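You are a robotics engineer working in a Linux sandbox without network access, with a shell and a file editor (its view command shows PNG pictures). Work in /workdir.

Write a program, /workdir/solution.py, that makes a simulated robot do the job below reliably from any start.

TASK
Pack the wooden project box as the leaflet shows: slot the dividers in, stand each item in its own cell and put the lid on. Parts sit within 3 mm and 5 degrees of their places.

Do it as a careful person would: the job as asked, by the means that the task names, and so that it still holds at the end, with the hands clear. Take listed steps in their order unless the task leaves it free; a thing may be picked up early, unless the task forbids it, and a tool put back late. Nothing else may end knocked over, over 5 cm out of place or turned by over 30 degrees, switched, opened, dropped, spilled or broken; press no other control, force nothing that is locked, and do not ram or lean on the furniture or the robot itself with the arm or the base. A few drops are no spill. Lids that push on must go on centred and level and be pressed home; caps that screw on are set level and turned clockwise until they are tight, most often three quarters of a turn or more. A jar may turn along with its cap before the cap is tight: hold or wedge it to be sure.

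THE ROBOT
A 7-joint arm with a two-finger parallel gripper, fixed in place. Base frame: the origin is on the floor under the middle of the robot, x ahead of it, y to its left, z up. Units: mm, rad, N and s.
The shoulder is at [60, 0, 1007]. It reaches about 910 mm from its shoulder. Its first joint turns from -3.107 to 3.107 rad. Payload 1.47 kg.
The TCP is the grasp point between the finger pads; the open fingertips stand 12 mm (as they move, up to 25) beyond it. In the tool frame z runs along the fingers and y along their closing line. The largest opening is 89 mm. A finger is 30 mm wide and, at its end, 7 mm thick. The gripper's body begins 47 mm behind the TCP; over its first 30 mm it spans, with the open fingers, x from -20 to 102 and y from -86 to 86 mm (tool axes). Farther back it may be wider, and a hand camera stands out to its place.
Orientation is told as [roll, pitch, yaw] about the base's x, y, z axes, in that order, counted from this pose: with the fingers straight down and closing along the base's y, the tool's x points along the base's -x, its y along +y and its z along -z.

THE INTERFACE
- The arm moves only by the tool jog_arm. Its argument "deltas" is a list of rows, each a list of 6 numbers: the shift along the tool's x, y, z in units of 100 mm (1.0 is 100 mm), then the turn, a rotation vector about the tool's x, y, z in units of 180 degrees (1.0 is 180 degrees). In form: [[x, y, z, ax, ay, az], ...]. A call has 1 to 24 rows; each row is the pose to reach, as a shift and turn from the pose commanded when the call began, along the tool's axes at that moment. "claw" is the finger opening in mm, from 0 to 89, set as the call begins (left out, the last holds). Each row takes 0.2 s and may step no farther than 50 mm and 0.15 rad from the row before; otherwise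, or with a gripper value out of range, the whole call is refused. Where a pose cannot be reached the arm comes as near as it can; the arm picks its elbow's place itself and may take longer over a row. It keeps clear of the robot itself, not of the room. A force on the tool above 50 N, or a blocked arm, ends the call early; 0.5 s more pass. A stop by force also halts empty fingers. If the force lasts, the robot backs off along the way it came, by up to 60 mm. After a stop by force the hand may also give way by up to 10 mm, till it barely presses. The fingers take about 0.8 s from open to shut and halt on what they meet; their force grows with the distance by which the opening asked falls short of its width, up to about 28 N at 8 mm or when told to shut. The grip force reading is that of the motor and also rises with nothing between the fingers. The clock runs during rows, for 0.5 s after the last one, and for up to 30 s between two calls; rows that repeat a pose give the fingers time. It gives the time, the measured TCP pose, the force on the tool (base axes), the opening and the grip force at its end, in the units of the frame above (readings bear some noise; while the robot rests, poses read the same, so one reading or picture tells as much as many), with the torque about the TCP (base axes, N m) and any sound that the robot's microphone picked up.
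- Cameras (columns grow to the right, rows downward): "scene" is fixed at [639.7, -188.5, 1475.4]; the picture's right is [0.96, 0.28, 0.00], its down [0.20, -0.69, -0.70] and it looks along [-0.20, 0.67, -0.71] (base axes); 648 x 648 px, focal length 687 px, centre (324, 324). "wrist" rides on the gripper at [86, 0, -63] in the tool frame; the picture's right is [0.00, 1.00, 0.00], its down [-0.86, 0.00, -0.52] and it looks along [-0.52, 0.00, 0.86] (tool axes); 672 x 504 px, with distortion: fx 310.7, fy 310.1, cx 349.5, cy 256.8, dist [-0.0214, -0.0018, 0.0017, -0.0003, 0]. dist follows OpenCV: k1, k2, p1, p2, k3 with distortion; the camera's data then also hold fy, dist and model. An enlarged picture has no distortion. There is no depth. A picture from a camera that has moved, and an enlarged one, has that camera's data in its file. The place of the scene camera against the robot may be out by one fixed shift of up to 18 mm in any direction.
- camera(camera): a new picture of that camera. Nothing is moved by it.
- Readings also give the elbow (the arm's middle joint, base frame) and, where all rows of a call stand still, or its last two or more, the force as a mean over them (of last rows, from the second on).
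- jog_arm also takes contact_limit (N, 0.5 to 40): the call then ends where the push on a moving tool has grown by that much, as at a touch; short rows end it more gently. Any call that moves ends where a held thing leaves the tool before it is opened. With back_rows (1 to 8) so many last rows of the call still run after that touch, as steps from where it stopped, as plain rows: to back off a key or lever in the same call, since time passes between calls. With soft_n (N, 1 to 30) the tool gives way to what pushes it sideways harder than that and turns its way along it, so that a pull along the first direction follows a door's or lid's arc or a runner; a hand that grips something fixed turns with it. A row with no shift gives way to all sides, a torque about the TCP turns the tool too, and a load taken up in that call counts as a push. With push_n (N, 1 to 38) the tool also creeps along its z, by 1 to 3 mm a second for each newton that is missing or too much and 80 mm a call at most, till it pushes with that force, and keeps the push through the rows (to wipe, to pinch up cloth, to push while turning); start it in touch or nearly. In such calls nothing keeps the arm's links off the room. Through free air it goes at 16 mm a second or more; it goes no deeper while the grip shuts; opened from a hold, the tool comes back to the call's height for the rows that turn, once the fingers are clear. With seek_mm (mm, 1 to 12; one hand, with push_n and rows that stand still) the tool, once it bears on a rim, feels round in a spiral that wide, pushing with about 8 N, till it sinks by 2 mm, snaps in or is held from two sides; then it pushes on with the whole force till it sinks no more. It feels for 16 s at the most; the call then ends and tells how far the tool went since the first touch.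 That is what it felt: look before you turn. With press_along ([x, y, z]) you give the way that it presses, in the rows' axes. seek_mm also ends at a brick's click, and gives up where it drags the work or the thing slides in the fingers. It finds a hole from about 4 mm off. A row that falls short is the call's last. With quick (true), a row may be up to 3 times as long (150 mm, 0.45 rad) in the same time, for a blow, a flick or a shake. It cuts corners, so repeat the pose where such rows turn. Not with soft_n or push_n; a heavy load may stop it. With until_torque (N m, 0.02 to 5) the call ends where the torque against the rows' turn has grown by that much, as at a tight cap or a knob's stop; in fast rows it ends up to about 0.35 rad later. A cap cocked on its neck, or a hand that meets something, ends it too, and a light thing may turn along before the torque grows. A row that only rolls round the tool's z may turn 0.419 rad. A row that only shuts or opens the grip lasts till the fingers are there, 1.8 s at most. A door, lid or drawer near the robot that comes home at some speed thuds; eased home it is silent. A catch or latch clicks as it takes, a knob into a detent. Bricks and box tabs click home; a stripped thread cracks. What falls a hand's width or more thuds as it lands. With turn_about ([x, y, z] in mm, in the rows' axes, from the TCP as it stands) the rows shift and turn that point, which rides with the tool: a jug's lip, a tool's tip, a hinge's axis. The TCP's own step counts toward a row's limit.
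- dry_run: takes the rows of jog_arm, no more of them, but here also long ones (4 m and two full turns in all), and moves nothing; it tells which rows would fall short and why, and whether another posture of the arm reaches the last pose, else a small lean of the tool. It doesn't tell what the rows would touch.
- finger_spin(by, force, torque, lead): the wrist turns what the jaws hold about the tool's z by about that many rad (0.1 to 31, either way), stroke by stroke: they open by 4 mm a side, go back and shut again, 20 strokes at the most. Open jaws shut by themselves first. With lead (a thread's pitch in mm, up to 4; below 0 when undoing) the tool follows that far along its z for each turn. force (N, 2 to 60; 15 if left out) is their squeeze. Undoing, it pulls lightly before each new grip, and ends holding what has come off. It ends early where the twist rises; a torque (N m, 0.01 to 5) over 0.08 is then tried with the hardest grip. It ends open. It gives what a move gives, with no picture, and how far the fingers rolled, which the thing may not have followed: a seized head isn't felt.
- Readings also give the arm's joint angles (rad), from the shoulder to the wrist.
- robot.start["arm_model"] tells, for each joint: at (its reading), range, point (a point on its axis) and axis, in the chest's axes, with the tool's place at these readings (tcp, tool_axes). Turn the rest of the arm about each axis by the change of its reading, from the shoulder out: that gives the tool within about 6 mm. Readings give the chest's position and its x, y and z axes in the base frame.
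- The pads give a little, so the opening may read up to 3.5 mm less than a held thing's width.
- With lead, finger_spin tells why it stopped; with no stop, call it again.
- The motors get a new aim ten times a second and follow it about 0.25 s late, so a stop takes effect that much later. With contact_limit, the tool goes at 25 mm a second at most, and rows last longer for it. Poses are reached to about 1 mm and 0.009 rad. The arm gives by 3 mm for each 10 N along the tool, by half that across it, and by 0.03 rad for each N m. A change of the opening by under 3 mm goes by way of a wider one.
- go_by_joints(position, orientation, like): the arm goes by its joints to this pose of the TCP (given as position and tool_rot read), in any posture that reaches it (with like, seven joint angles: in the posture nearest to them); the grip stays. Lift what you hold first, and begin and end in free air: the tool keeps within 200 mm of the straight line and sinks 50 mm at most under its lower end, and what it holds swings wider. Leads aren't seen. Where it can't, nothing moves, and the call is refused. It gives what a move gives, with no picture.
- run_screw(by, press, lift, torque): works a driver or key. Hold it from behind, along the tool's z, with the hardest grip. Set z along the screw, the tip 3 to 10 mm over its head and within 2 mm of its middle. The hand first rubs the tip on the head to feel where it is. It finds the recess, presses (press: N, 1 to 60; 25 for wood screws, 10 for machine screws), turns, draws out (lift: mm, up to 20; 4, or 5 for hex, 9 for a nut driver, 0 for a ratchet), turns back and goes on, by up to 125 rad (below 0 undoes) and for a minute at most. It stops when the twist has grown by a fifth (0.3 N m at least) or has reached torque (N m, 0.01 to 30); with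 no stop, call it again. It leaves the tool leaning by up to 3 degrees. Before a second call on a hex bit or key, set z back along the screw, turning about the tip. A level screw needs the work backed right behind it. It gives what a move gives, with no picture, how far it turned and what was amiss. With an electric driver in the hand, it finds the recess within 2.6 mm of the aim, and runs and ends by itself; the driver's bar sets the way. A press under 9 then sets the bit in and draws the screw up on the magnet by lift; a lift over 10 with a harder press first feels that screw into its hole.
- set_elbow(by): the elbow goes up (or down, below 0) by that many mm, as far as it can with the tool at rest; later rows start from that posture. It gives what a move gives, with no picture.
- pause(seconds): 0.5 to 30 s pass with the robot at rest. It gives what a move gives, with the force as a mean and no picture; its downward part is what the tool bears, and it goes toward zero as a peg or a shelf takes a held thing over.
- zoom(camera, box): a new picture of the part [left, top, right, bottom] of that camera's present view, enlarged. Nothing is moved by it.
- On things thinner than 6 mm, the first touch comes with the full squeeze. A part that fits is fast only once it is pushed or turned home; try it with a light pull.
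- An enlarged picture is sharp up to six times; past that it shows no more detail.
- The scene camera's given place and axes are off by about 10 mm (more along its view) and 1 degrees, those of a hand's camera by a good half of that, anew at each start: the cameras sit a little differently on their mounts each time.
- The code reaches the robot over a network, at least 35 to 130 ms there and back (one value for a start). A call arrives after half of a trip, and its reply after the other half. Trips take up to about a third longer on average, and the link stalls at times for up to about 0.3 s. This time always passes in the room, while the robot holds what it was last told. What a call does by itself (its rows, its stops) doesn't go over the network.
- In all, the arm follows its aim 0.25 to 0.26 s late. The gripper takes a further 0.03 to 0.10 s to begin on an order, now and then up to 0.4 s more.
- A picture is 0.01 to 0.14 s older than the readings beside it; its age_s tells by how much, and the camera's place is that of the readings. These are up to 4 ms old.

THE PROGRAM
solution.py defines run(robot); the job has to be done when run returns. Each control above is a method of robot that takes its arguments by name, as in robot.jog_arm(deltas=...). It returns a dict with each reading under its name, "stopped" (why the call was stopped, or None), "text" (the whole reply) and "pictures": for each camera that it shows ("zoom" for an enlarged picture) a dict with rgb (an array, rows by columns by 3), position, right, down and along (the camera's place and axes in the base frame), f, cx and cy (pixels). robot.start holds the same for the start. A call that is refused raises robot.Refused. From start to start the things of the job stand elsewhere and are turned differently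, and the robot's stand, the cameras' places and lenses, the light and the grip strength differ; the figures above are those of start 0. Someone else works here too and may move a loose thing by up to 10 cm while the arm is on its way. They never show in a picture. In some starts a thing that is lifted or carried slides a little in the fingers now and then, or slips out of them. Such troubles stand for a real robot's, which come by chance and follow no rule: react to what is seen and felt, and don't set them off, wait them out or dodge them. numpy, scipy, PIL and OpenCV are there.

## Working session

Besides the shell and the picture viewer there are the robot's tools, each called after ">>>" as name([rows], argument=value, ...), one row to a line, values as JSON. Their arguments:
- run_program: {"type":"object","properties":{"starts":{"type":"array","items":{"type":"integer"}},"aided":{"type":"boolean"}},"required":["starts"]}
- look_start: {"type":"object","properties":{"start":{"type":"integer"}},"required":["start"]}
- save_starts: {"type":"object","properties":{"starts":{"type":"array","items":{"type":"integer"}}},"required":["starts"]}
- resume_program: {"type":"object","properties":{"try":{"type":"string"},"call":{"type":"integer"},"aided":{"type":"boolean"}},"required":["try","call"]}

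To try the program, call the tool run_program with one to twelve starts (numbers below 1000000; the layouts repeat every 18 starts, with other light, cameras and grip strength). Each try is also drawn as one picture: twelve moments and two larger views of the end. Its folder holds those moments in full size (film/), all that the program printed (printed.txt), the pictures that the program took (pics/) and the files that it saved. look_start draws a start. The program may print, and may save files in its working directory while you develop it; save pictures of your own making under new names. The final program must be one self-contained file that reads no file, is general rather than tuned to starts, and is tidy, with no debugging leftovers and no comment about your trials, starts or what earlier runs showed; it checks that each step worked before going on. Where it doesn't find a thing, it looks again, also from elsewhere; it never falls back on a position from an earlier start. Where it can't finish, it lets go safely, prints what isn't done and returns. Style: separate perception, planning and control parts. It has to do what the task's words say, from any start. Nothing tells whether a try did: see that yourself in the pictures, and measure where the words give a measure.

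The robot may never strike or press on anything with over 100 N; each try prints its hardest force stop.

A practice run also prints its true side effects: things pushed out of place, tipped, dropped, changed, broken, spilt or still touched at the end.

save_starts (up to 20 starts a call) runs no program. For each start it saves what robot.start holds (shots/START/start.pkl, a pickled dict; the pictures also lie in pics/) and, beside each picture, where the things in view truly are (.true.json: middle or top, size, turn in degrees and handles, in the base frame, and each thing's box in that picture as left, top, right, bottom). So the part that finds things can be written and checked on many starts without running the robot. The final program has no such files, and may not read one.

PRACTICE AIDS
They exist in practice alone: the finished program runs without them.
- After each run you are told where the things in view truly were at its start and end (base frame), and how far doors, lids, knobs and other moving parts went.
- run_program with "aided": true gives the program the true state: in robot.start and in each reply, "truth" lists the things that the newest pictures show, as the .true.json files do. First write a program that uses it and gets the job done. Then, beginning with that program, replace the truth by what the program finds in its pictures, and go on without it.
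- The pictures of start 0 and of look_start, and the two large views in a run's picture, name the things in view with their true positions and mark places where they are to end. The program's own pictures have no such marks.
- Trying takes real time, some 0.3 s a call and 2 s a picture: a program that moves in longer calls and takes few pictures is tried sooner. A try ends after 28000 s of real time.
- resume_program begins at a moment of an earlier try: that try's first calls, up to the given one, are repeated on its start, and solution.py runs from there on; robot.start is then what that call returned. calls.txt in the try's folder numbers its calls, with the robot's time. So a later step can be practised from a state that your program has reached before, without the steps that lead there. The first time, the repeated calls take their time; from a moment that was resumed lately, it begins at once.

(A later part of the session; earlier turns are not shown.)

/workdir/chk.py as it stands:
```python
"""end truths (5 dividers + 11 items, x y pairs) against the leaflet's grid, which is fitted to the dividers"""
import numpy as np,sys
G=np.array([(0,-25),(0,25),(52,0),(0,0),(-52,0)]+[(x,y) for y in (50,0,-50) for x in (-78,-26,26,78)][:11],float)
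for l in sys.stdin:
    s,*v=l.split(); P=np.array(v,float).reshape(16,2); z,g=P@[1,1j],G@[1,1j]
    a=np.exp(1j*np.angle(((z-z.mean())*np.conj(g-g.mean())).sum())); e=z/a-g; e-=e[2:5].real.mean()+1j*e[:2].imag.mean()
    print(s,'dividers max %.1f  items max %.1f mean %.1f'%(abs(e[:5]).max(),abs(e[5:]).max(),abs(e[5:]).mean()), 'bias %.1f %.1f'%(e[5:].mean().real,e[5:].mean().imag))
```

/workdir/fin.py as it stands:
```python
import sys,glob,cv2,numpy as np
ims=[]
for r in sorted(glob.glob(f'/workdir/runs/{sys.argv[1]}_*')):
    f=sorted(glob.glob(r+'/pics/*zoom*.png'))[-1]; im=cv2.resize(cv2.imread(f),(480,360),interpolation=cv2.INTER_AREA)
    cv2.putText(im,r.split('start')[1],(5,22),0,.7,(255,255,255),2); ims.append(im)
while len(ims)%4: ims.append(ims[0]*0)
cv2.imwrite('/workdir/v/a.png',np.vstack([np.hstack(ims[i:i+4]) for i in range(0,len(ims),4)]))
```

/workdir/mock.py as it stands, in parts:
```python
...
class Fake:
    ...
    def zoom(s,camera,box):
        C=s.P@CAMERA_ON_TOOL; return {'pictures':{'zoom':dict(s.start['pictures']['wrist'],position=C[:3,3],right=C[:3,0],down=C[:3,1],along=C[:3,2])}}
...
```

View /workdir/v/miss.png

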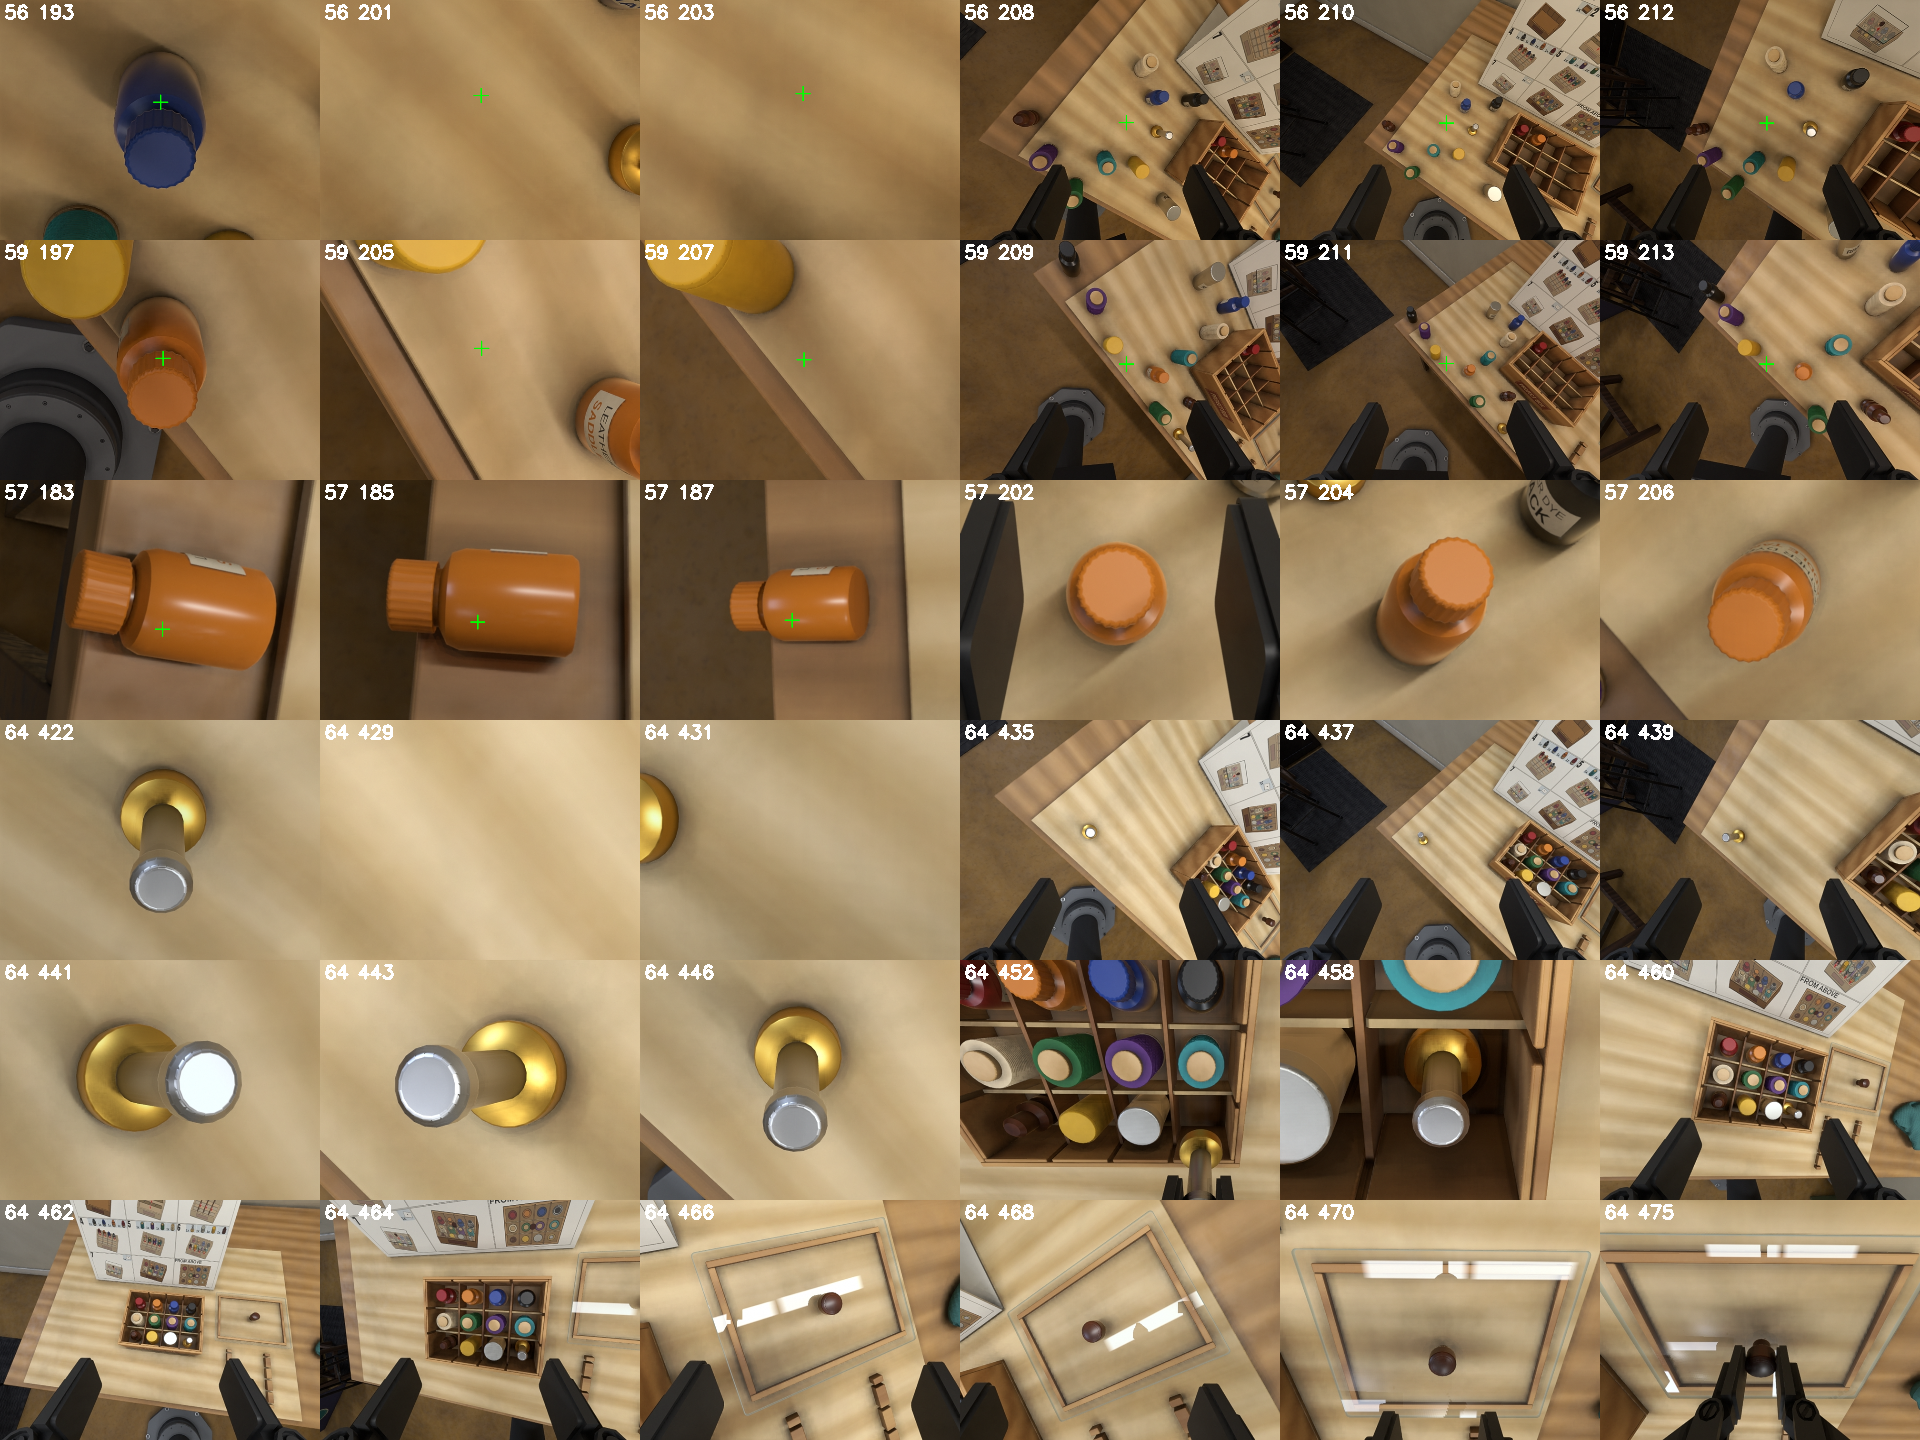

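```bash
cd /workdir && python3 - <<'E'
import glob,cv2,numpy as np
fs=[f for f in sorted(glob.glob('runs/016_start57/pics/*zoom.png')) if int(f.split('/')[-1][:3])>206][:6]
cv2.imwrite('v/miss2.png',np.hstack([cv2.putText(cv2.resize(cv2.imread(f),(280,210)),'57 '+f.split('/')[-1][:3],(4,18),0,.6,(255,255,255),2) for f in fs]))
print([s%18 for s in (100019,200010,300001,400010,500001,600010,1011,2004,3016,4013,5005,6002)])
E
```

```text
[11, 12, 13, 14, 15, 16, 3, 6, 10, 17, 1, 8]
```

View /workdir/v/miss2.png

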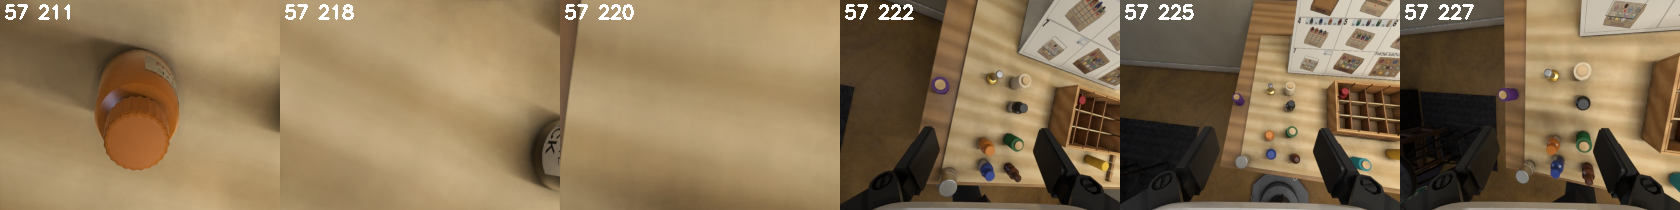

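>>> run_program(starts=[100019,200010,300001,400010,500001,600010,1011,2004,3016,4013,5005,6002])

```text
start 100019: the program ran to its end; ended at 704 s after 330 calls; force stops 0; side effects: none; picture: runs/017_start100019/film.png
truly, at the start (base frame, mm): long divider middle [737.0, -62.0, 767.0], turned -45.0 degrees; long divider middle [759.0, -40.0, 767.0], turned -45.0 degrees; short divider middle [672.0, -127.0, 767.0], turned -45.0 degrees; short divider middle [694.0, -106.0, 767.0], turned -45.0 degrees; short divider middle [716.0, -84.0, 767.0], turned -45.0 degrees; small dye bottle middle [395.0, 402.0, 778.0], turned 151.0 degrees; small dye bottle middle [539.0, 376.0, 778.0], turned 48.0 degrees; small dye bottle middle [308.0, 430.0, 778.0], turned -121.0 degrees; small dye bottle middle [411.0, 128.0, 778.0], turned -128.0 degrees; waxed thread spool middle [523.0, 65.0, 777.0], turned 69.0 degrees; waxed thread spool middle [381.0, 302.0, 777.0], turned 66.0 degrees; waxed thread spool middle [292.0, 286.0, 777.0], turned -98.0 degrees; waxed thread spool middle [454.0, 256.0, 777.0], turned -129.0 degrees; edge slicker middle [460.0, 411.0, 778.0], turned 66.0 degrees; beeswax stick middle [479.0, 141.0, 776.0], turned 28.0 degrees; rivet tin middle [170.0, 364.0, 767.0], turned 111.0 degrees
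truly, at the end (base frame, mm): long divider middle [605.0, 173.0, 772.0], turned -45.0 degrees; long divider middle [640.0, 209.0, 772.0], turned -45.0 degrees; short divider middle [659.0, 154.0, 772.0], turned 45.0 degrees; short divider middle [623.0, 191.0, 772.0], turned 45.0 degrees; short divider middle [586.0, 228.0, 772.0], turned 45.0 degrees; small dye bottle middle [602.0, 281.0, 783.0], turned 106.0 degrees; small dye bottle middle [638.0, 245.0, 783.0], turned 53.0 degrees; small dye bottle middle [676.0, 208.0, 783.0], turned -136.0 degrees; small dye bottle middle [713.0, 171.0, 783.0], turned -143.0 degrees; waxed thread spool middle [567.0, 246.0, 782.0], turned 24.0 degrees; waxed thread spool middle [603.0, 209.0, 782.0], turned 22.0 degrees; waxed thread spool middle [640.0, 173.0, 782.0], turned -153.0 degrees; waxed thread spool middle [677.0, 136.0, 782.0], turned 167.0 degrees; edge slicker middle [531.0, 210.0, 783.0], turned 61.0 degrees; beeswax stick middle [569.0, 173.0, 781.0], turned 54.0 degrees; rivet tin middle [605.0, 137.0, 781.0], turned 86.0 degrees
The box is packed and its lid is on.

start 200010: the program ran to its end; ended at 807 s after 379 calls; force stops 0; side effects: none; picture: runs/017_start200010/film.png
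truly, at the start (base frame, mm): long divider middle [525.0, 151.0, 767.0], turned -45.0 degrees; long divider middle [547.0, 172.0, 767.0], turned -45.0 degrees; short divider middle [460.0, 85.0, 767.0], turned -45.0 degrees; short divider middle [482.0, 107.0, 767.0], turned -45.0 degrees; short divider middle [503.0, 129.0, 767.0], turned -45.0 degrees; small dye bottle middle [261.0, 596.0, 778.0], turned -43.0 degrees; small dye bottle middle [325.0, 621.0, 778.0], turned 6.0 degrees; small dye bottle middle [230.0, 486.0, 778.0], turned 28.0 degrees; small dye bottle middle [283.0, 345.0, 778.0], turned -177.0 degrees; waxed thread spool middle [197.0, 608.0, 777.0], turned 64.0 degrees; waxed thread spool middle [20.0, 621.0, 768.0], turned 110.0 degrees; waxed thread spool middle [103.0, 637.0, 777.0], turned -68.0 degrees; waxed thread spool middle [376.0, 253.0, 777.0], turned 51.0 degrees; edge slicker middle [240.0, 382.0, 778.0], turned 108.0 degrees; beeswax stick middle [287.0, 266.0, 776.0], turned -113.0 degrees; rivet tin middle [232.0, 659.0, 776.0], turned 160.0 degrees
truly, at the end (base frame, mm): long divider middle [391.0, 388.0, 772.0], turned -45.0 degrees; long divider middle [426.0, 423.0, 772.0], turned -45.0 degrees; short divider middle [446.0, 370.0, 772.0], turned 45.0 degrees; short divider middle [408.0, 406.0, 772.0], turned 45.0 degrees; short divider middle [372.0, 442.0, 772.0], turned 45.0 degrees; small dye bottle middle [386.0, 496.0, 783.0], turned -57.0 degrees; small dye bottle middle [424.0, 460.0, 783.0], turned -18.0 degrees; small dye bottle middle [461.0, 423.0, 783.0], turned 3.0 degrees; small dye bottle middle [498.0, 387.0, 783.0], turned -151.0 degrees; waxed thread spool middle [353.0, 461.0, 782.0], turned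 119.0 degrees; waxed thread spool middle [389.0, 423.0, 782.0], turned 116.0 degrees; waxed thread spool middle [425.0, 387.0, 782.0], turned -62.0 degrees; waxed thread spool middle [463.0, 351.0, 782.0], turned -34.0 degrees; edge slicker middle [318.0, 425.0, 783.0], turned 94.0 degrees; beeswax stick middle [354.0, 389.0, 781.0], turned -117.0 degrees; rivet tin middle [390.0, 351.0, 781.0], turned 126.0 degrees
leather stamp: the fingers did not close on it
The box is packed and its lid is on.

start 300001: the program ran to its end; ended at 913 s after 443 calls; force stops 0; side effects: none; picture: runs/017_start300001/film.png
truly, at the start (base frame, mm): long divider middle [525.0, 221.0, 767.0], turned -45.0 degrees; long divider middle [547.0, 243.0, 767.0], turned -45.0 degrees; short divider middle [460.0, 155.0, 767.0], turned -45.0 degrees; short divider middle [482.0, 177.0, 767.0], turned -45.0 degrees; short divider middle [504.0, 199.0, 767.0], turned -45.0 degrees; small dye bottle middle [267.0, 564.0, 778.0], turned -61.0 degrees; small dye bottle middle [9.0, 626.0, 778.0], turned -80.0 degrees; small dye bottle middle [349.0, 656.0, 778.0], turned -117.0 degrees; small dye bottle middle [102.0, 535.0, 778.0], turned -28.0 degrees; waxed thread spool middle [14.0, 709.0, 768.0], turned -135.0 degrees; waxed thread spool middle [232.0, 706.0, 777.0], turned 138.0 degrees; waxed thread spool middle [90.0, 790.0, 768.0], turned 74.0 degrees; waxed thread spool middle [183.0, 568.0, 777.0], turned 124.0 degrees; edge slicker middle [151.0, 711.0, 778.0], turned -153.0 degrees; beeswax stick middle [219.0, 377.0, 776.0], turned -159.0 degrees; rivet tin middle [267.0, 423.0, 776.0], turned -118.0 degrees
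truly, at the end (base frame, mm): long divider middle [394.0, 455.0, 772.0], turned -45.0 degrees; long divider middle [429.0, 491.0, 772.0], turned -45.0 degrees; short divider middle [448.0, 436.0, 772.0], turned 45.0 degrees; short divider middle [412.0, 473.0, 772.0], turned 45.0 degrees; short divider middle [375.0, 510.0, 772.0], turned 45.0 degrees; small dye bottle middle [390.0, 564.0, 783.0], turned -46.0 degrees; small dye bottle middle [428.0, 527.0, 783.0], turned -126.0 degrees; small dye bottle middle [465.0, 490.0, 783.0], turned -143.0 degrees; small dye bottle middle [501.0, 452.0, 783.0], turned -30.0 degrees; waxed thread spool middle [356.0, 528.0, 782.0], turned -90.0 degrees; waxed thread spool middle [393.0, 491.0, 782.0], turned 153.0 degrees; waxed thread spool middle [430.0, 454.0, 782.0], turned 79.0 degrees; waxed thread spool middle [467.0, 418.0, 782.0], turned 169.0 degrees; edge slicker middle [322.0, 493.0, 783.0], turned 172.0 degrees; beeswax stick middle [357.0, 456.0, 781.0], turned 177.0 degrees; rivet tin middle [394.0, 419.0, 781.0], turned -133.0 degrees
short divider 2: it slipped out of the fingers
short divider 2: it slipped out of the fingers
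blue bottle: it slipped out of the fingers
black bottle: the fingers did not close on it
The box is packed and its lid is on.

start 400010: the program ran to its end; ended at 724 s after 343 calls; force stops 0; side effects: none; picture: runs/017_start400010/film.png
truly, at the start (base frame, mm): long divider middle [478.0, -115.0, 767.0], turned -90.0 degrees; long divider middle [509.0, -115.0, 767.0], turned -90.0 degrees; short divider middle [385.0, -115.0, 767.0], turned -90.0 degrees; short divider middle [416.0, -115.0, 767.0], turned -90.0 degrees; short divider middle [447.0, -115.0, 767.0], turned -90.0 degrees; small dye bottle middle [417.0, 82.0, 778.0], turned -90.0 degrees; small dye bottle middle [426.0, 267.0, 778.0], turned -11.0 degrees; small dye bottle middle [356.0, 454.0, 778.0], turned -128.0 degrees; small dye bottle middle [494.0, 476.0, 778.0], turned -134.0 degrees; waxed thread spool middle [677.0, 292.0, 777.0], turned 167.0 degrees; waxed thread spool middle [513.0, 588.0, 768.0], turned 16.0 degrees; waxed thread spool middle [506.0, 293.0, 777.0], turned -4.0 degrees; waxed thread spool middle [448.0, 579.0, 768.0], turned -34.0 degrees; edge slicker middle [607.0, 288.0, 778.0], turned 166.0 degrees; beeswax stick middle [643.0, 402.0, 776.0], turned 146.0 degrees; rivet tin middle [638.0, 533.0, 776.0], turned 139.0 degrees
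truly, at the end (base frame, mm): long divider middle [550.0, 144.0, 772.0], turned -90.0 degrees; long divider middle [600.0, 144.0, 772.0], turned -90.0 degrees; short divider middle [575.0, 92.0, 772.0], turned 0.0 degrees; short divider middle [575.0, 145.0, 772.0], turned 0.0 degrees; short divider middle [575.0, 196.0, 772.0], turned 0.0 degrees; small dye bottle middle [624.0, 222.0, 783.0], turned -59.0 degrees; small dye bottle middle [625.0, 170.0, 783.0], turned -51.0 degrees; small dye bottle middle [625.0, 118.0, 783.0], turned 173.0 degrees; small dye bottle middle [624.0, 66.0, 783.0], turned -144.0 degrees; waxed thread spool middle [574.0, 223.0, 782.0], turned -133.0 degrees; waxed thread spool middle [575.0, 170.0, 782.0], turned 16.0 degrees; waxed thread spool middle [574.0, 118.0, 782.0], turned -24.0 degrees; waxed thread spool middle [575.0, 66.0, 782.0], turned -14.0 degrees; edge slicker middle [525.0, 221.0, 783.0], turned 97.0 degrees; beeswax stick middle [524.0, 169.0, 781.0], turned 116.0 degrees; rivet tin middle [525.0, 118.0, 781.0], turned 99.0 degrees
The box is packed and its lid is on.

start 500001: the program ran to its end; ended at 829 s after 400 calls; force stops 0; side effects: none; picture: runs/017_start500001/film.png
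truly, at the start (base frame, mm): long divider middle [525.0, 221.0, 767.0], turned -45.0 degrees; long divider middle [547.0, 243.0, 767.0], turned -45.0 degrees; short divider middle [460.0, 155.0, 767.0], turned -45.0 degrees; short divider middle [482.0, 177.0, 767.0], turned -45.0 degrees; short divider middle [504.0, 199.0, 767.0], turned -45.0 degrees; small dye bottle middle [351.0, 346.0, 778.0], turned 29.0 degrees; small dye bottle middle [80.0, 650.0, 778.0], turned 108.0 degrees; small dye bottle middle [221.0, 611.0, 778.0], turned 142.0 degrees; small dye bottle middle [232.0, 752.0, 778.0], turned -19.0 degrees; waxed thread spool middle [69.0, 763.0, 768.0], turned 158.0 degrees; waxed thread spool middle [218.0, 370.0, 777.0], turned -65.0 degrees; waxed thread spool middle [-15.0, 668.0, 768.0], turned 92.0 degrees; waxed thread spool middle [115.0, 700.0, 777.0], turned 66.0 degrees; edge slicker middle [151.0, 822.0, 769.0], turned -133.0 degrees; beeswax stick middle [110.0, 496.0, 776.0], turned 61.0 degrees; rivet tin middle [163.0, 552.0, 776.0], turned -64.0 degrees
truly, at the end (base frame, mm): long divider middle [393.0, 457.0, 772.0], turned -45.0 degrees; long divider middle [428.0, 492.0, 772.0], turned -45.0 degrees; short divider middle [447.0, 438.0, 772.0], turned 45.0 degrees; short divider middle [411.0, 475.0, 772.0], turned 45.0 degrees; short divider middle [373.0, 512.0, 772.0], turned 45.0 degrees; small dye bottle middle [390.0, 565.0, 783.0], turned 60.0 degrees; small dye bottle middle [427.0, 528.0, 783.0], turned 64.0 degrees; small dye bottle middle [463.0, 491.0, 783.0], turned 108.0 degrees; small dye bottle middle [501.0, 455.0, 783.0], turned -14.0 degrees; waxed thread spool middle [355.0, 529.0, 782.0], turned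 -168.0 degrees; waxed thread spool middle [391.0, 493.0, 782.0], turned -40.0 degrees; waxed thread spool middle [429.0, 456.0, 782.0], turned 87.0 degrees; waxed thread spool middle [466.0, 419.0, 782.0], turned 101.0 degrees; edge slicker middle [319.0, 494.0, 783.0], turned 163.0 degrees; beeswax stick middle [357.0, 457.0, 781.0], turned 26.0 degrees; rivet tin middle [394.0, 420.0, 781.0], turned -99.0 degrees
red bottle: it slipped out of the fingers
The box is packed and its lid is on.

start 600010: the program ran to its end; ended at 799 s after 372 calls; force stops 0; side effects: none; picture: runs/017_start600010/film.png
truly, at the start (base frame, mm): long divider middle [490.0, 257.0, 767.0], turned -45.0 degrees; long divider middle [512.0, 278.0, 767.0], turned -45.0 degrees; short divider middle [424.0, 191.0, 767.0], turned -45.0 degrees; short divider middle [446.0, 213.0, 767.0], turned -45.0 degrees; short divider middle [468.0, 235.0, 767.0], turned -45.0 degrees; small dye bottle middle [151.0, 677.0, 778.0], turned -122.0 degrees; small dye bottle middle [125.0, 792.0, 778.0], turned 88.0 degrees; small dye bottle middle [237.0, 385.0, 778.0], turned -73.0 degrees; small dye bottle middle [130.0, 611.0, 778.0], turned 130.0 degrees; waxed thread spool middle [175.0, 746.0, 777.0], turned 111.0 degrees; waxed thread spool middle [151.0, 448.0, 777.0], turned 17.0 degrees; waxed thread spool middle [268.0, 674.0, 777.0], turned 83.0 degrees; waxed thread spool middle [297.0, 406.0, 777.0], turned -136.0 degrees; edge slicker middle [-63.0, 681.0, 769.0], turned 155.0 degrees; beeswax stick middle [52.0, 709.0, 776.0], turned -173.0 degrees; rivet tin middle [73.0, 542.0, 776.0], turned -151.0 degrees
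truly, at the end (base frame, mm): long divider middle [358.0, 495.0, 772.0], turned -45.0 degrees; long divider middle [393.0, 531.0, 772.0], turned -45.0 degrees; short divider middle [412.0, 476.0, 772.0], turned 45.0 degrees; short divider middle [376.0, 513.0, 772.0], turned 45.0 degrees; short divider middle [338.0, 550.0, 772.0], turned 45.0 degrees; small dye bottle middle [354.0, 603.0, 783.0], turned -117.0 degrees; small dye bottle middle [392.0, 566.0, 783.0], turned 34.0 degrees; small dye bottle middle [428.0, 530.0, 783.0], turned -98.0 degrees; small dye bottle middle [465.0, 493.0, 783.0], turned 135.0 degrees; waxed thread spool middle [320.0, 568.0, 782.0], turned 156.0 degrees; waxed thread spool middle [357.0, 532.0, 782.0], turned 32.0 degrees; waxed thread spool middle [394.0, 495.0, 782.0], turned 108.0 degrees; waxed thread spool middle [431.0, 458.0, 782.0], turned -71.0 degrees; edge slicker middle [284.0, 533.0, 783.0], turned 100.0 degrees; beeswax stick middle [321.0, 495.0, 781.0], turned 142.0 degrees; rivet tin middle [358.0, 459.0, 781.0], turned 164.0 degrees
The box is packed and its lid is on.

start 1011: the program ran to its end; ended at 790 s after 359 calls; force stops 0; side effects: none; picture: runs/017_start1011/film.png
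truly, at the start (base frame, mm): long divider middle [667.0, 9.0, 767.0], turned -45.0 degrees; long divider middle [689.0, 31.0, 767.0], turned -45.0 degrees; short divider middle [601.0, -57.0, 767.0], turned -45.0 degrees; short divider middle [623.0, -35.0, 767.0], turned -45.0 degrees; short divider middle [645.0, -13.0, 767.0], turned -45.0 degrees; small dye bottle middle [362.0, 270.0, 778.0], turned 151.0 degrees; small dye bottle middle [154.0, 498.0, 755.0], turned -134.0 degrees; small dye bottle middle [220.0, 349.0, 778.0], turned -128.0 degrees; small dye bottle middle [372.0, 431.0, 778.0], turned -173.0 degrees; waxed thread spool middle [414.0, 483.0, 777.0], turned -4.0 degrees; waxed thread spool middle [315.0, 361.0, 777.0], turned 134.0 degrees; waxed thread spool middle [243.0, 573.0, 768.0], turned -114.0 degrees; waxed thread spool middle [412.0, 166.0, 777.0], turned -89.0 degrees; edge slicker middle [270.0, 293.0, 778.0], turned -21.0 degrees; beeswax stick middle [520.0, 115.0, 776.0], turned -86.0 degrees; rivet tin middle [137.0, 386.0, 776.0], turned 82.0 degrees
truly, at the end (base frame, mm): long divider middle [533.0, 246.0, 772.0], turned -45.0 degrees; long divider middle [568.0, 281.0, 772.0], turned -45.0 degrees; short divider middle [587.0, 226.0, 772.0], turned 45.0 degrees; short divider middle [550.0, 264.0, 772.0], turned 45.0 degrees; short divider middle [513.0, 301.0, 772.0], turned 45.0 degrees; small dye bottle middle [529.0, 354.0, 783.0], turned 116.0 degrees; small dye bottle middle [566.0, 317.0, 783.0], turned 40.0 degrees; small dye bottle middle [604.0, 280.0, 783.0], turned -153.0 degrees; small dye bottle middle [639.0, 244.0, 783.0], turned 142.0 degrees; waxed thread spool middle [495.0, 320.0, 782.0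], turned -89.0 degrees; waxed thread spool middle [531.0, 282.0, 782.0], turned 79.0 degrees; waxed thread spool middle [568.0, 245.0, 782.0], turned 171.0 degrees; waxed thread spool middle [604.0, 208.0, 782.0], turned -164.0 degrees; edge slicker middle [459.0, 283.0, 783.0], turned -27.0 degrees; beeswax stick middle [495.0, 247.0, 781.0], turned -51.0 degrees; rivet tin middle [533.0, 210.0, 781.0], turned 48.0 degrees
The box is packed and its lid is on.

start 2004: the program ran to its end; ended at 927 s after 425 calls; force stops 0; side effects: none; picture: runs/017_start2004/film.png
truly, at the start (base frame, mm): long divider middle [596.0, 221.0, 767.0], turned -45.0 degrees; long divider middle [618.0, 243.0, 767.0], turned -45.0 degrees; short divider middle [530.0, 156.0, 767.0], turned -45.0 degrees; short divider middle [552.0, 177.0, 767.0], turned -45.0 degrees; short divider middle [574.0, 199.0, 767.0], turned -45.0 degrees; small dye bottle middle [314.0, 704.0, 778.0], turned 64.0 degrees; small dye bottle middle [92.0, 715.0, 769.0], turned 31.0 degrees; small dye bottle middle [232.0, 502.0, 778.0], turned 111.0 degrees; small dye bottle middle [280.0, 761.0, 778.0], turned -34.0 degrees; waxed thread spool middle [351.0, 662.0, 777.0], turned 139.0 degrees; waxed thread spool middle [151.0, 551.0, 777.0], turned -168.0 degrees; waxed thread spool middle [194.0, 816.0, 757.0], turned 43.0 degrees; waxed thread spool middle [267.0, 379.0, 777.0], turned 161.0 degrees; edge slicker middle [255.0, 442.0, 778.0], turned 138.0 degrees; beeswax stick middle [218.0, 587.0, 776.0], turned 12.0 degrees; rivet tin middle [298.0, 623.0, 776.0], turned 111.0 degrees
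truly, at the end (base frame, mm): long divider middle [462.0, 456.0, 772.0], turned -44.0 degrees; long divider middle [497.0, 492.0, 772.0], turned -44.0 degrees; short divider middle [517.0, 438.0, 772.0], turned 46.0 degrees; short divider middle [479.0, 474.0, 772.0], turned 45.0 degrees; short divider middle [443.0, 511.0, 772.0], turned 46.0 degrees; small dye bottle middle [459.0, 564.0, 783.0], turned 28.0 degrees; small dye bottle middle [495.0, 528.0, 783.0], turned -13.0 degrees; small dye bottle middle [533.0, 492.0, 783.0], turned 87.0 degrees; small dye bottle middle [571.0, 455.0, 783.0], turned 12.0 degrees; waxed thread spool middle [423.0, 529.0, 782.0], turned -166.0 degrees; waxed thread spool middle [461.0, 492.0, 782.0], turned -152.0 degrees; waxed thread spool middle [498.0, 456.0, 782.0], turned 73.0 degrees; waxed thread spool middle [535.0, 419.0, 782.0], turned -133.0 degrees; edge slicker middle [389.0, 493.0, 783.0], turned 107.0 degrees; beeswax stick middle [426.0, 457.0, 781.0], turned -12.0 degrees; rivet tin middle [463.0, 421.0, 781.0], turned 86.0 degrees
edge slicker: it slipped out of the fingers
The box is packed and its lid is on.

start 3016: the program ran to its end; ended at 913 s after 418 calls; force stops 0; side effects: none; picture: runs/017_start3016/film.png
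truly, at the start (base frame, mm): long divider middle [528.0, -115.0, 767.0], turned -90.0 degrees; long divider middle [559.0, -115.0, 767.0], turned -90.0 degrees; short divider middle [435.0, -115.0, 767.0], turned -90.0 degrees; short divider middle [466.0, -115.0, 767.0], turned -90.0 degrees; short divider middle [497.0, -115.0, 767.0], turned -90.0 degrees; small dye bottle middle [528.0, 506.0, 778.0], turned 52.0 degrees; small dye bottle middle [572.0, 446.0, 778.0], turned -98.0 degrees; small dye bottle middle [495.0, 70.0, 778.0], turned 106.0 degrees; small dye bottle middle [418.0, 599.0, 755.0], turned 178.0 degrees; waxed thread spool middle [509.0, 396.0, 777.0], turned -86.0 degrees; waxed thread spool middle [432.0, 453.0, 777.0], turned -160.0 degrees; waxed thread spool middle [691.0, 391.0, 777.0], turned 77.0 degrees; waxed thread spool middle [428.0, 342.0, 777.0], turned 34.0 degrees; edge slicker middle [684.0, 542.0, 778.0], turned -56.0 degrees; beeswax stick middle [579.0, 587.0, 767.0], turned -154.0 degrees; rivet tin middle [681.0, 318.0, 776.0], turned -138.0 degrees
truly, at the end (base frame, mm): long divider middle [601.0, 146.0, 772.0], turned -90.0 degrees; long divider middle [651.0, 145.0, 772.0], turned -90.0 degrees; short divider middle [626.0, 93.0, 772.0], turned 0.0 degrees; short divider middle [626.0, 146.0, 772.0], turned 0.0 degrees; short divider middle [626.0, 198.0, 772.0], turned 0.0 degrees; small dye bottle middle [675.0, 223.0, 783.0], turned 42.0 degrees; small dye bottle middle [675.0, 172.0, 783.0], turned -138.0 degrees; small dye bottle middle [676.0, 120.0, 783.0], turned 96.0 degrees; small dye bottle middle [675.0, 67.0, 783.0], turned -125.0 degrees; waxed thread spool middle [625.0, 223.0, 782.0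], turned -46.0 degrees; waxed thread spool middle [626.0, 171.0, 782.0], turned -160.0 degrees; waxed thread spool middle [626.0, 120.0, 782.0], turned 97.0 degrees; waxed thread spool middle [625.0, 68.0, 782.0], turned 74.0 degrees; edge slicker middle [576.0, 224.0, 783.0], turned -116.0 degrees; beeswax stick middle [575.0, 172.0, 781.0], turned 155.0 degrees; rivet tin middle [575.0, 120.0, 781.0], turned -168.0 degrees
The box is packed and its lid is on.

start 4013: the program ran to its end; ended at 822 s after 362 calls; force stops 0; side effects: none; picture: runs/017_start4013/film.png
truly, at the start (base frame, mm): long divider middle [525.0, 221.0, 767.0], turned -45.0 degrees; long divider middle [547.0, 243.0, 767.0], turned -45.0 degrees; short divider middle [460.0, 155.0, 767.0], turned -45.0 degrees; short divider middle [482.0, 177.0, 767.0], turned -45.0 degrees; short divider middle [504.0, 199.0, 767.0], turned -45.0 degrees; small dye bottle middle [395.0, 304.0, 778.0], turned 131.0 degrees; small dye bottle middle [154.0, 655.0, 778.0], turned 111.0 degrees; small dye bottle middle [91.0, 540.0, 778.0], turned -6.0 degrees; small dye bottle middle [133.0, 461.0, 778.0], turned -125.0 degrees; waxed thread spool middle [212.0, 382.0, 777.0], turned 54.0 degrees; waxed thread spool middle [226.0, 705.0, 777.0], turned -82.0 degrees; waxed thread spool middle [69.0, 743.0, 768.0], turned -110.0 degrees; waxed thread spool middle [292.0, 354.0, 777.0], turned 17.0 degrees; edge slicker middle [296.0, 682.0, 778.0], turned 14.0 degrees; beeswax stick middle [3.0, 683.0, 756.0], turned 46.0 degrees; rivet tin middle [225.0, 472.0, 776.0], turned -22.0 degrees
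truly, at the end (base frame, mm): long divider middle [392.0, 456.0, 772.0], turned -45.0 degrees; long divider middle [428.0, 491.0, 772.0], turned -45.0 degrees; short divider middle [447.0, 437.0, 772.0], turned 45.0 degrees; short divider middle [409.0, 474.0, 772.0], turned 45.0 degrees; short divider middle [373.0, 511.0, 772.0], turned 45.0 degrees; small dye bottle middle [389.0, 564.0, 783.0], turned -178.0 degrees; small dye bottle middle [426.0, 527.0, 783.0], turned 76.0 degrees; small dye bottle middle [463.0, 491.0, 783.0], turned -51.0 degrees; small dye bottle middle [501.0, 454.0, 783.0], turned -120.0 degrees; waxed thread spool middle [355.0, 529.0, 782.0], turned 110.0 degrees; waxed thread spool middle [391.0, 492.0, 782.0], turned -67.0 degrees; waxed thread spool middle [428.0, 454.0, 782.0], turned -104.0 degrees; waxed thread spool middle [465.0, 418.0, 782.0], turned 82.0 degrees; edge slicker middle [319.0, 493.0, 783.0], turned -11.0 degrees; beeswax stick middle [356.0, 456.0, 781.0], turned 76.0 degrees; rivet tin middle [393.0, 420.0, 781.0], turned -47.0 degrees
The box is packed and its lid is on.

start 5005: the program ran to its end; ended at 921 s after 432 calls; force stops 0; side effects: none; picture: runs/017_start5005/film.png
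truly, at the start (base frame, mm): long divider middle [528.0, -65.0, 767.0], turned -90.0 degrees; long divider middle [559.0, -65.0, 767.0], turned -90.0 degrees; short divider middle [435.0, -65.0, 767.0], turned -90.0 degrees; short divider middle [466.0, -65.0, 767.0], turned -90.0 degrees; short divider middle [497.0, -65.0, 767.0], turned -90.0 degrees; small dye bottle middle [490.0, 100.0, 778.0], turned 171.0 degrees; small dye bottle middle [489.0, 611.0, 769.0], turned -135.0 degrees; small dye bottle middle [453.0, 181.0, 778.0], turned 38.0 degrees; small dye bottle middle [607.0, 426.0, 778.0], turned -98.0 degrees; waxed thread spool middle [567.0, 640.0, 768.0], turned -24.0 degrees; waxed thread spool middle [503.0, 412.0, 777.0], turned -99.0 degrees; waxed thread spool middle [701.0, 461.0, 777.0], turned -162.0 degrees; waxed thread spool middle [406.0, 268.0, 777.0], turned 66.0 degrees; edge slicker middle [468.0, 249.0, 778.0], turned -150.0 degrees; beeswax stick middle [433.0, 417.0, 776.0], turned -35.0 degrees; rivet tin middle [660.0, 525.0, 776.0], turned -22.0 degrees
truly, at the end (base frame, mm): long divider middle [605.0, 198.0, 772.0], turned -90.0 degrees; long divider middle [655.0, 198.0, 772.0], turned -90.0 degrees; short divider middle [630.0, 146.0, 772.0], turned 0.0 degrees; short divider middle [631.0, 198.0, 772.0], turned 0.0 degrees; short divider middle [630.0, 250.0, 772.0], turned 0.0 degrees; small dye bottle middle [680.0, 275.0, 783.0], turned -159.0 degrees; small dye bottle middle [680.0, 224.0, 783.0], turned 175.0 degrees; small dye bottle middle [679.0, 172.0, 783.0], turned 22.0 degrees; small dye bottle middle [680.0, 120.0, 783.0], turned -97.0 degrees; waxed thread spool middle [630.0, 275.0, 782.0],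 turned 25.0 degrees; waxed thread spool middle [630.0, 223.0, 782.0], turned -89.0 degrees; waxed thread spool middle [629.0, 171.0, 782.0], turned -152.0 degrees; waxed thread spool middle [630.0, 119.0, 782.0], turned 106.0 degrees; edge slicker middle [580.0, 276.0, 783.0], turned 180.0 degrees; beeswax stick middle [579.0, 224.0, 781.0], turned -85.0 degrees; rivet tin middle [580.0, 172.0, 781.0], turned -62.0 degrees
blue bottle: the fingers did not close on it
The box is packed and its lid is on.

start 6002: the program ran to its end; ended at 714 s after 340 calls; force stops 0; side effects: none; picture: runs/017_start6002/film.png
truly, at the start (base frame, mm): long divider middle [738.0, 9.0, 767.0], turned -45.0 degrees; long divider middle [759.0, 31.0, 767.0], turned -45.0 degrees; short divider middle [672.0, -57.0, 767.0], turned -45.0 degrees; short divider middle [694.0, -35.0, 767.0], turned -45.0 degrees; short divider middle [716.0, -13.0, 767.0], turned -45.0 degrees; small dye bottle middle [180.0, 442.0, 769.0], turned -54.0 degrees; small dye bottle middle [369.0, 516.0, 778.0], turned -153.0 degrees; small dye bottle middle [479.0, 335.0, 778.0], turned 59.0 degrees; small dye bottle middle [542.0, 139.0, 778.0], turned -97.0 degrees; waxed thread spool middle [399.0, 349.0, 777.0], turned -164.0 degrees; waxed thread spool middle [258.0, 526.0, 768.0], turned 93.0 degrees; waxed thread spool middle [519.0, 441.0, 777.0], turned 97.0 degrees; waxed thread spool middle [281.0, 333.0, 777.0], turned 68.0 degrees; edge slicker middle [440.0, 160.0, 778.0], turned -126.0 degrees; beeswax stick middle [472.0, 525.0, 776.0], turned -113.0 degrees; rivet tin middle [214.0, 380.0, 776.0], turned 2.0 degrees
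truly, at the end (base frame, mm): long divider middle [604.0, 245.0, 772.0], turned -45.0 degrees; long divider middle [639.0, 281.0, 772.0], turned -45.0 degrees; short divider middle [659.0, 227.0, 772.0], turned 45.0 degrees; short divider middle [622.0, 263.0, 772.0], turned 45.0 degrees; short divider middle [585.0, 300.0, 772.0], turned 45.0 degrees; small dye bottle middle [601.0, 353.0, 783.0], turned -79.0 degrees; small dye bottle middle [638.0, 316.0, 783.0], turned -168.0 degrees; small dye bottle middle [675.0, 280.0, 783.0], turned 93.0 degrees; small dye bottle middle [711.0, 243.0, 783.0], turned -112.0 degrees; waxed thread spool middle [565.0, 318.0, 782.0], turned 112.0 degrees; waxed thread spool middle [602.0, 281.0, 782.0], turned 18.0 degrees; waxed thread spool middle [640.0, 245.0, 782.0], turned 52.0 degrees; waxed thread spool middle [676.0, 209.0, 782.0], turned -27.0 degrees; edge slicker middle [531.0, 283.0, 783.0], turned -100.0 degrees; beeswax stick middle [568.0, 245.0, 781.0], turned -117.0 degrees; rivet tin middle [605.0, 210.0, 781.0], turned -23.0 degrees
The box is packed and its lid is on.
```

```bash
cd /workdir && python3 chk.py <<'E'
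100019 605 173 640 209 659 154 623 191 586 228 602 281 638 245 676 208 713 171 567 246 603 209 640 173 677 136 531 210 569 173 605 137
200010 391 388 426 423 446 370 408 406 372 442 386 496 424 460 461 423 498 387 353 461 389 423 425 387 463 351 318 425 354 389 390 351
300001 394 455 429 491 448 436 412 473 375 510 390 564 428 527 465 490 501 452 356 528 393 491 430 454 467 418 322 493 357 456 394 419
400010 550 144 600 144 575 92 575 145 575 196 624 222 625 170 625 118 624 66 574 223 575 170 574 118 575 66 525 221 524 169 525 118
500001 393 457 428 492 447 438 411 475 373 512 390 565 427 528 463 491 501 455 355 529 391 493 429 456 466 419 319 494 357 457 394 420
600010 358 495 393 531 412 476 376 513 338 550 354 603 392 566 428 530 465 493 320 568 357 532 394 495 431 458 284 533 321 495 358 459
1011 533 246 568 281 587 226 550 264 513 301 529 354 566 317 604 280 639 244 495 320 531 282 568 245 604 208 459 283 495 247 533 210
2004 462 456 497 492 517 438 479 474 443 511 459 564 495 528 533 492 571 455 423 529 461 492 498 456 535 419 389 493 426 457 463 421
3016 601 146 651 145 626 93 626 146 626 198 675 223 675 172 676 120 675 67 625 223 626 171 626 120 625 68 576 224 575 172 575 120
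4013 392 456 428 491 447 437 409 474 373 511 389 564 426 527 463 491 501 454 355 529 391 492 428 454 465 418 319 493 356 456 393 420
5005 605 198 655 198 630 146 631 198 630 250 680 275 680 224 679 172 680 120 630 275 630 223 629 171 630 119 580 276 579 224 580 172
6002 604 245 639 281 659 227 622 263 585 300 601 353 638 316 675 280 711 243 565 318 602 281 640 245 676 209 531 283 568 245 605 210
E
python3 fin.py 017; cmp solution.py v/final_016.py && echo same; cat runs/01[67]_*/printed.txt | sed 's/.*: //' | sort | uniq -c; grep -l slipped runs/01[67]_*/printed.txt | wc -l
```

```text
100019 dividers max 0.6  items max 1.4 mean 0.8 bias -0.4 -0.6
200010 dividers max 1.1  items max 1.9 mean 1.2 bias -0.7 -0.6
300001 dividers max 0.5  items max 1.9 mean 0.8 bias -0.3 -0.3
400010 dividers max 0.7  items max 1.5 mean 0.8 bias 0.4 -0.4
500001 dividers max 0.9  items max 1.3 mean 0.8 bias 0.4 -0.4
600010 dividers max 0.6  items max 1.4 mean 0.8 bias -0.2 -0.5
1011 dividers max 1.0  items max 1.6 mean 1.1 bias -0.4 -0.8
2004 dividers max 0.9  items max 0.9 mean 0.5 bias -0.0 0.1
3016 dividers max 0.7  items max 1.3 mean 0.9 bias 0.0 -0.7
4013 dividers max 1.0  items max 1.6 mean 0.7 bias 0.4 -0.3
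5005 dividers max 1.0  items max 1.4 mean 0.7 bias 0.4 -0.3
6002 dividers max 0.8  items max 1.4 mean 0.8 bias -0.4 -0.3
same
     24 The box is packed and its lid is on.
      1 it is not where it was
      8 it slipped out of the fingers
      7 the fingers did not close on it
6
```

View /workdir/v/a.png

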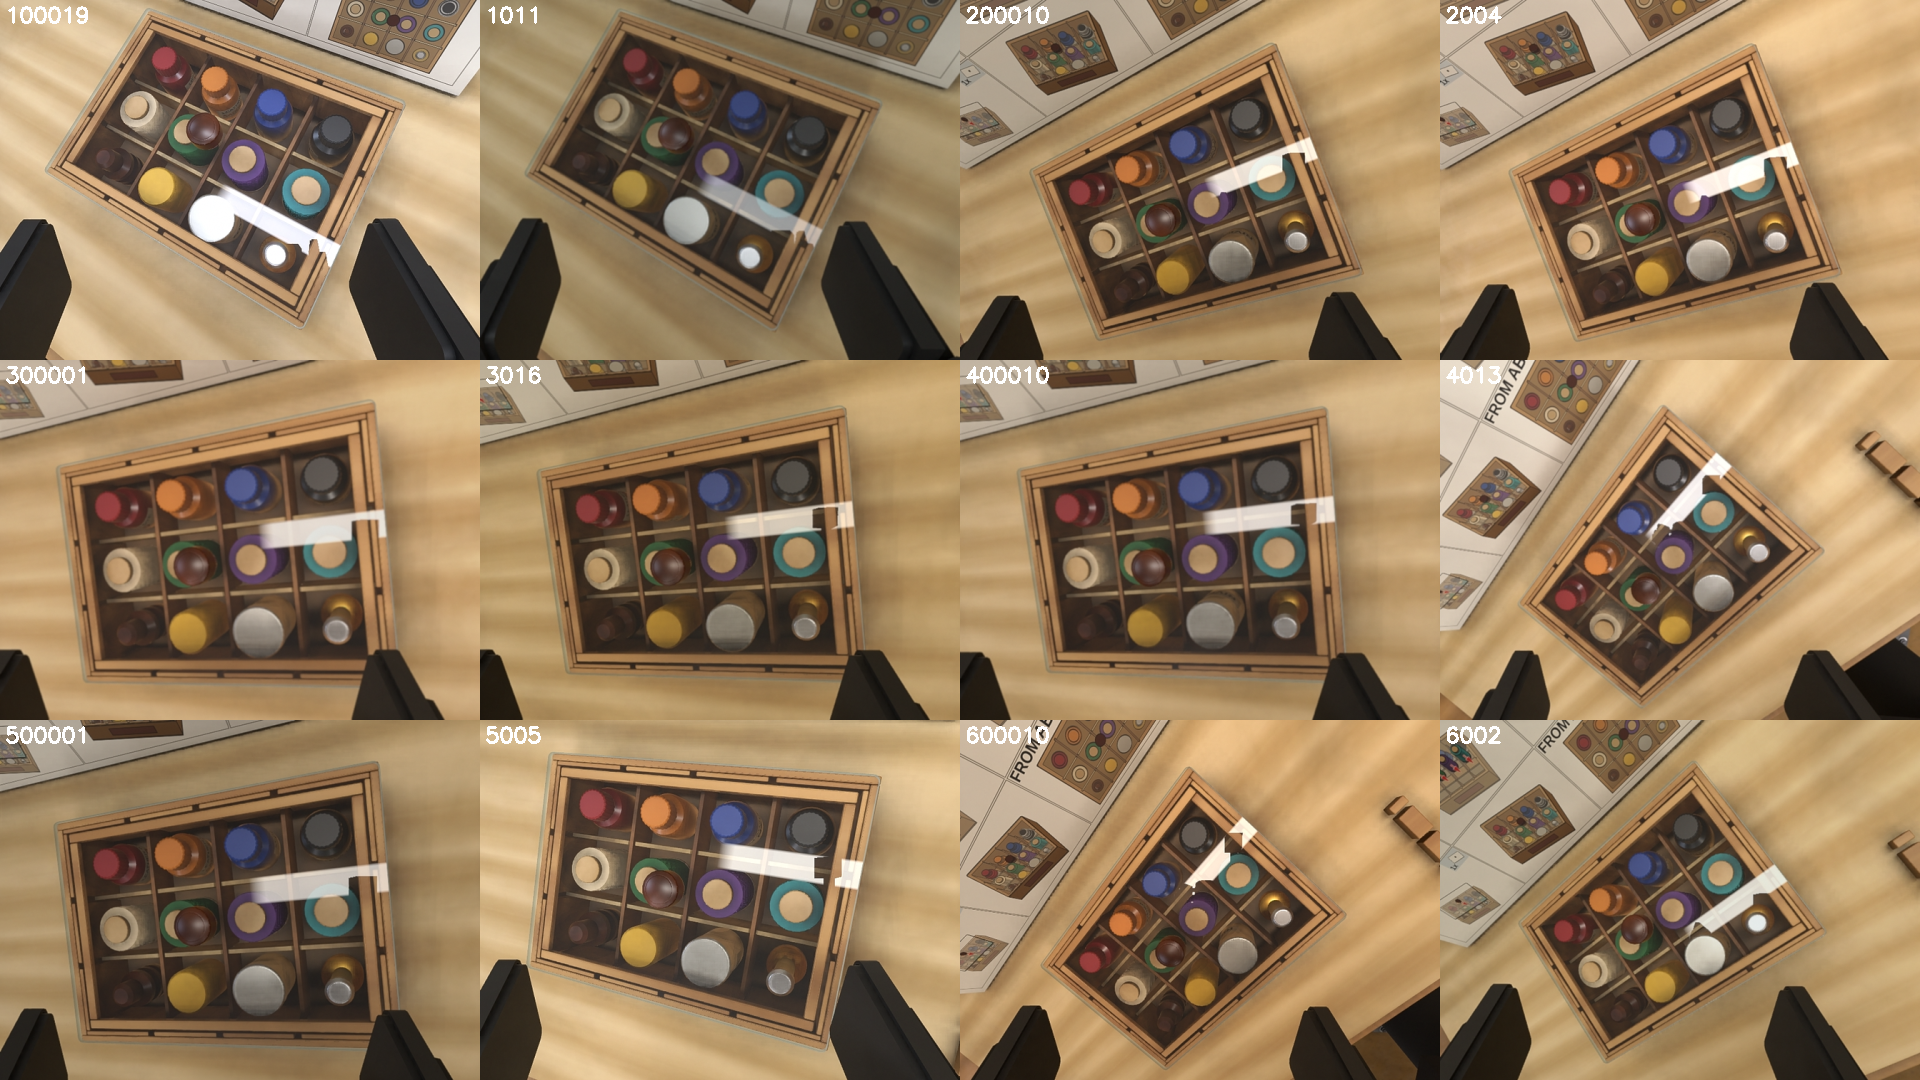

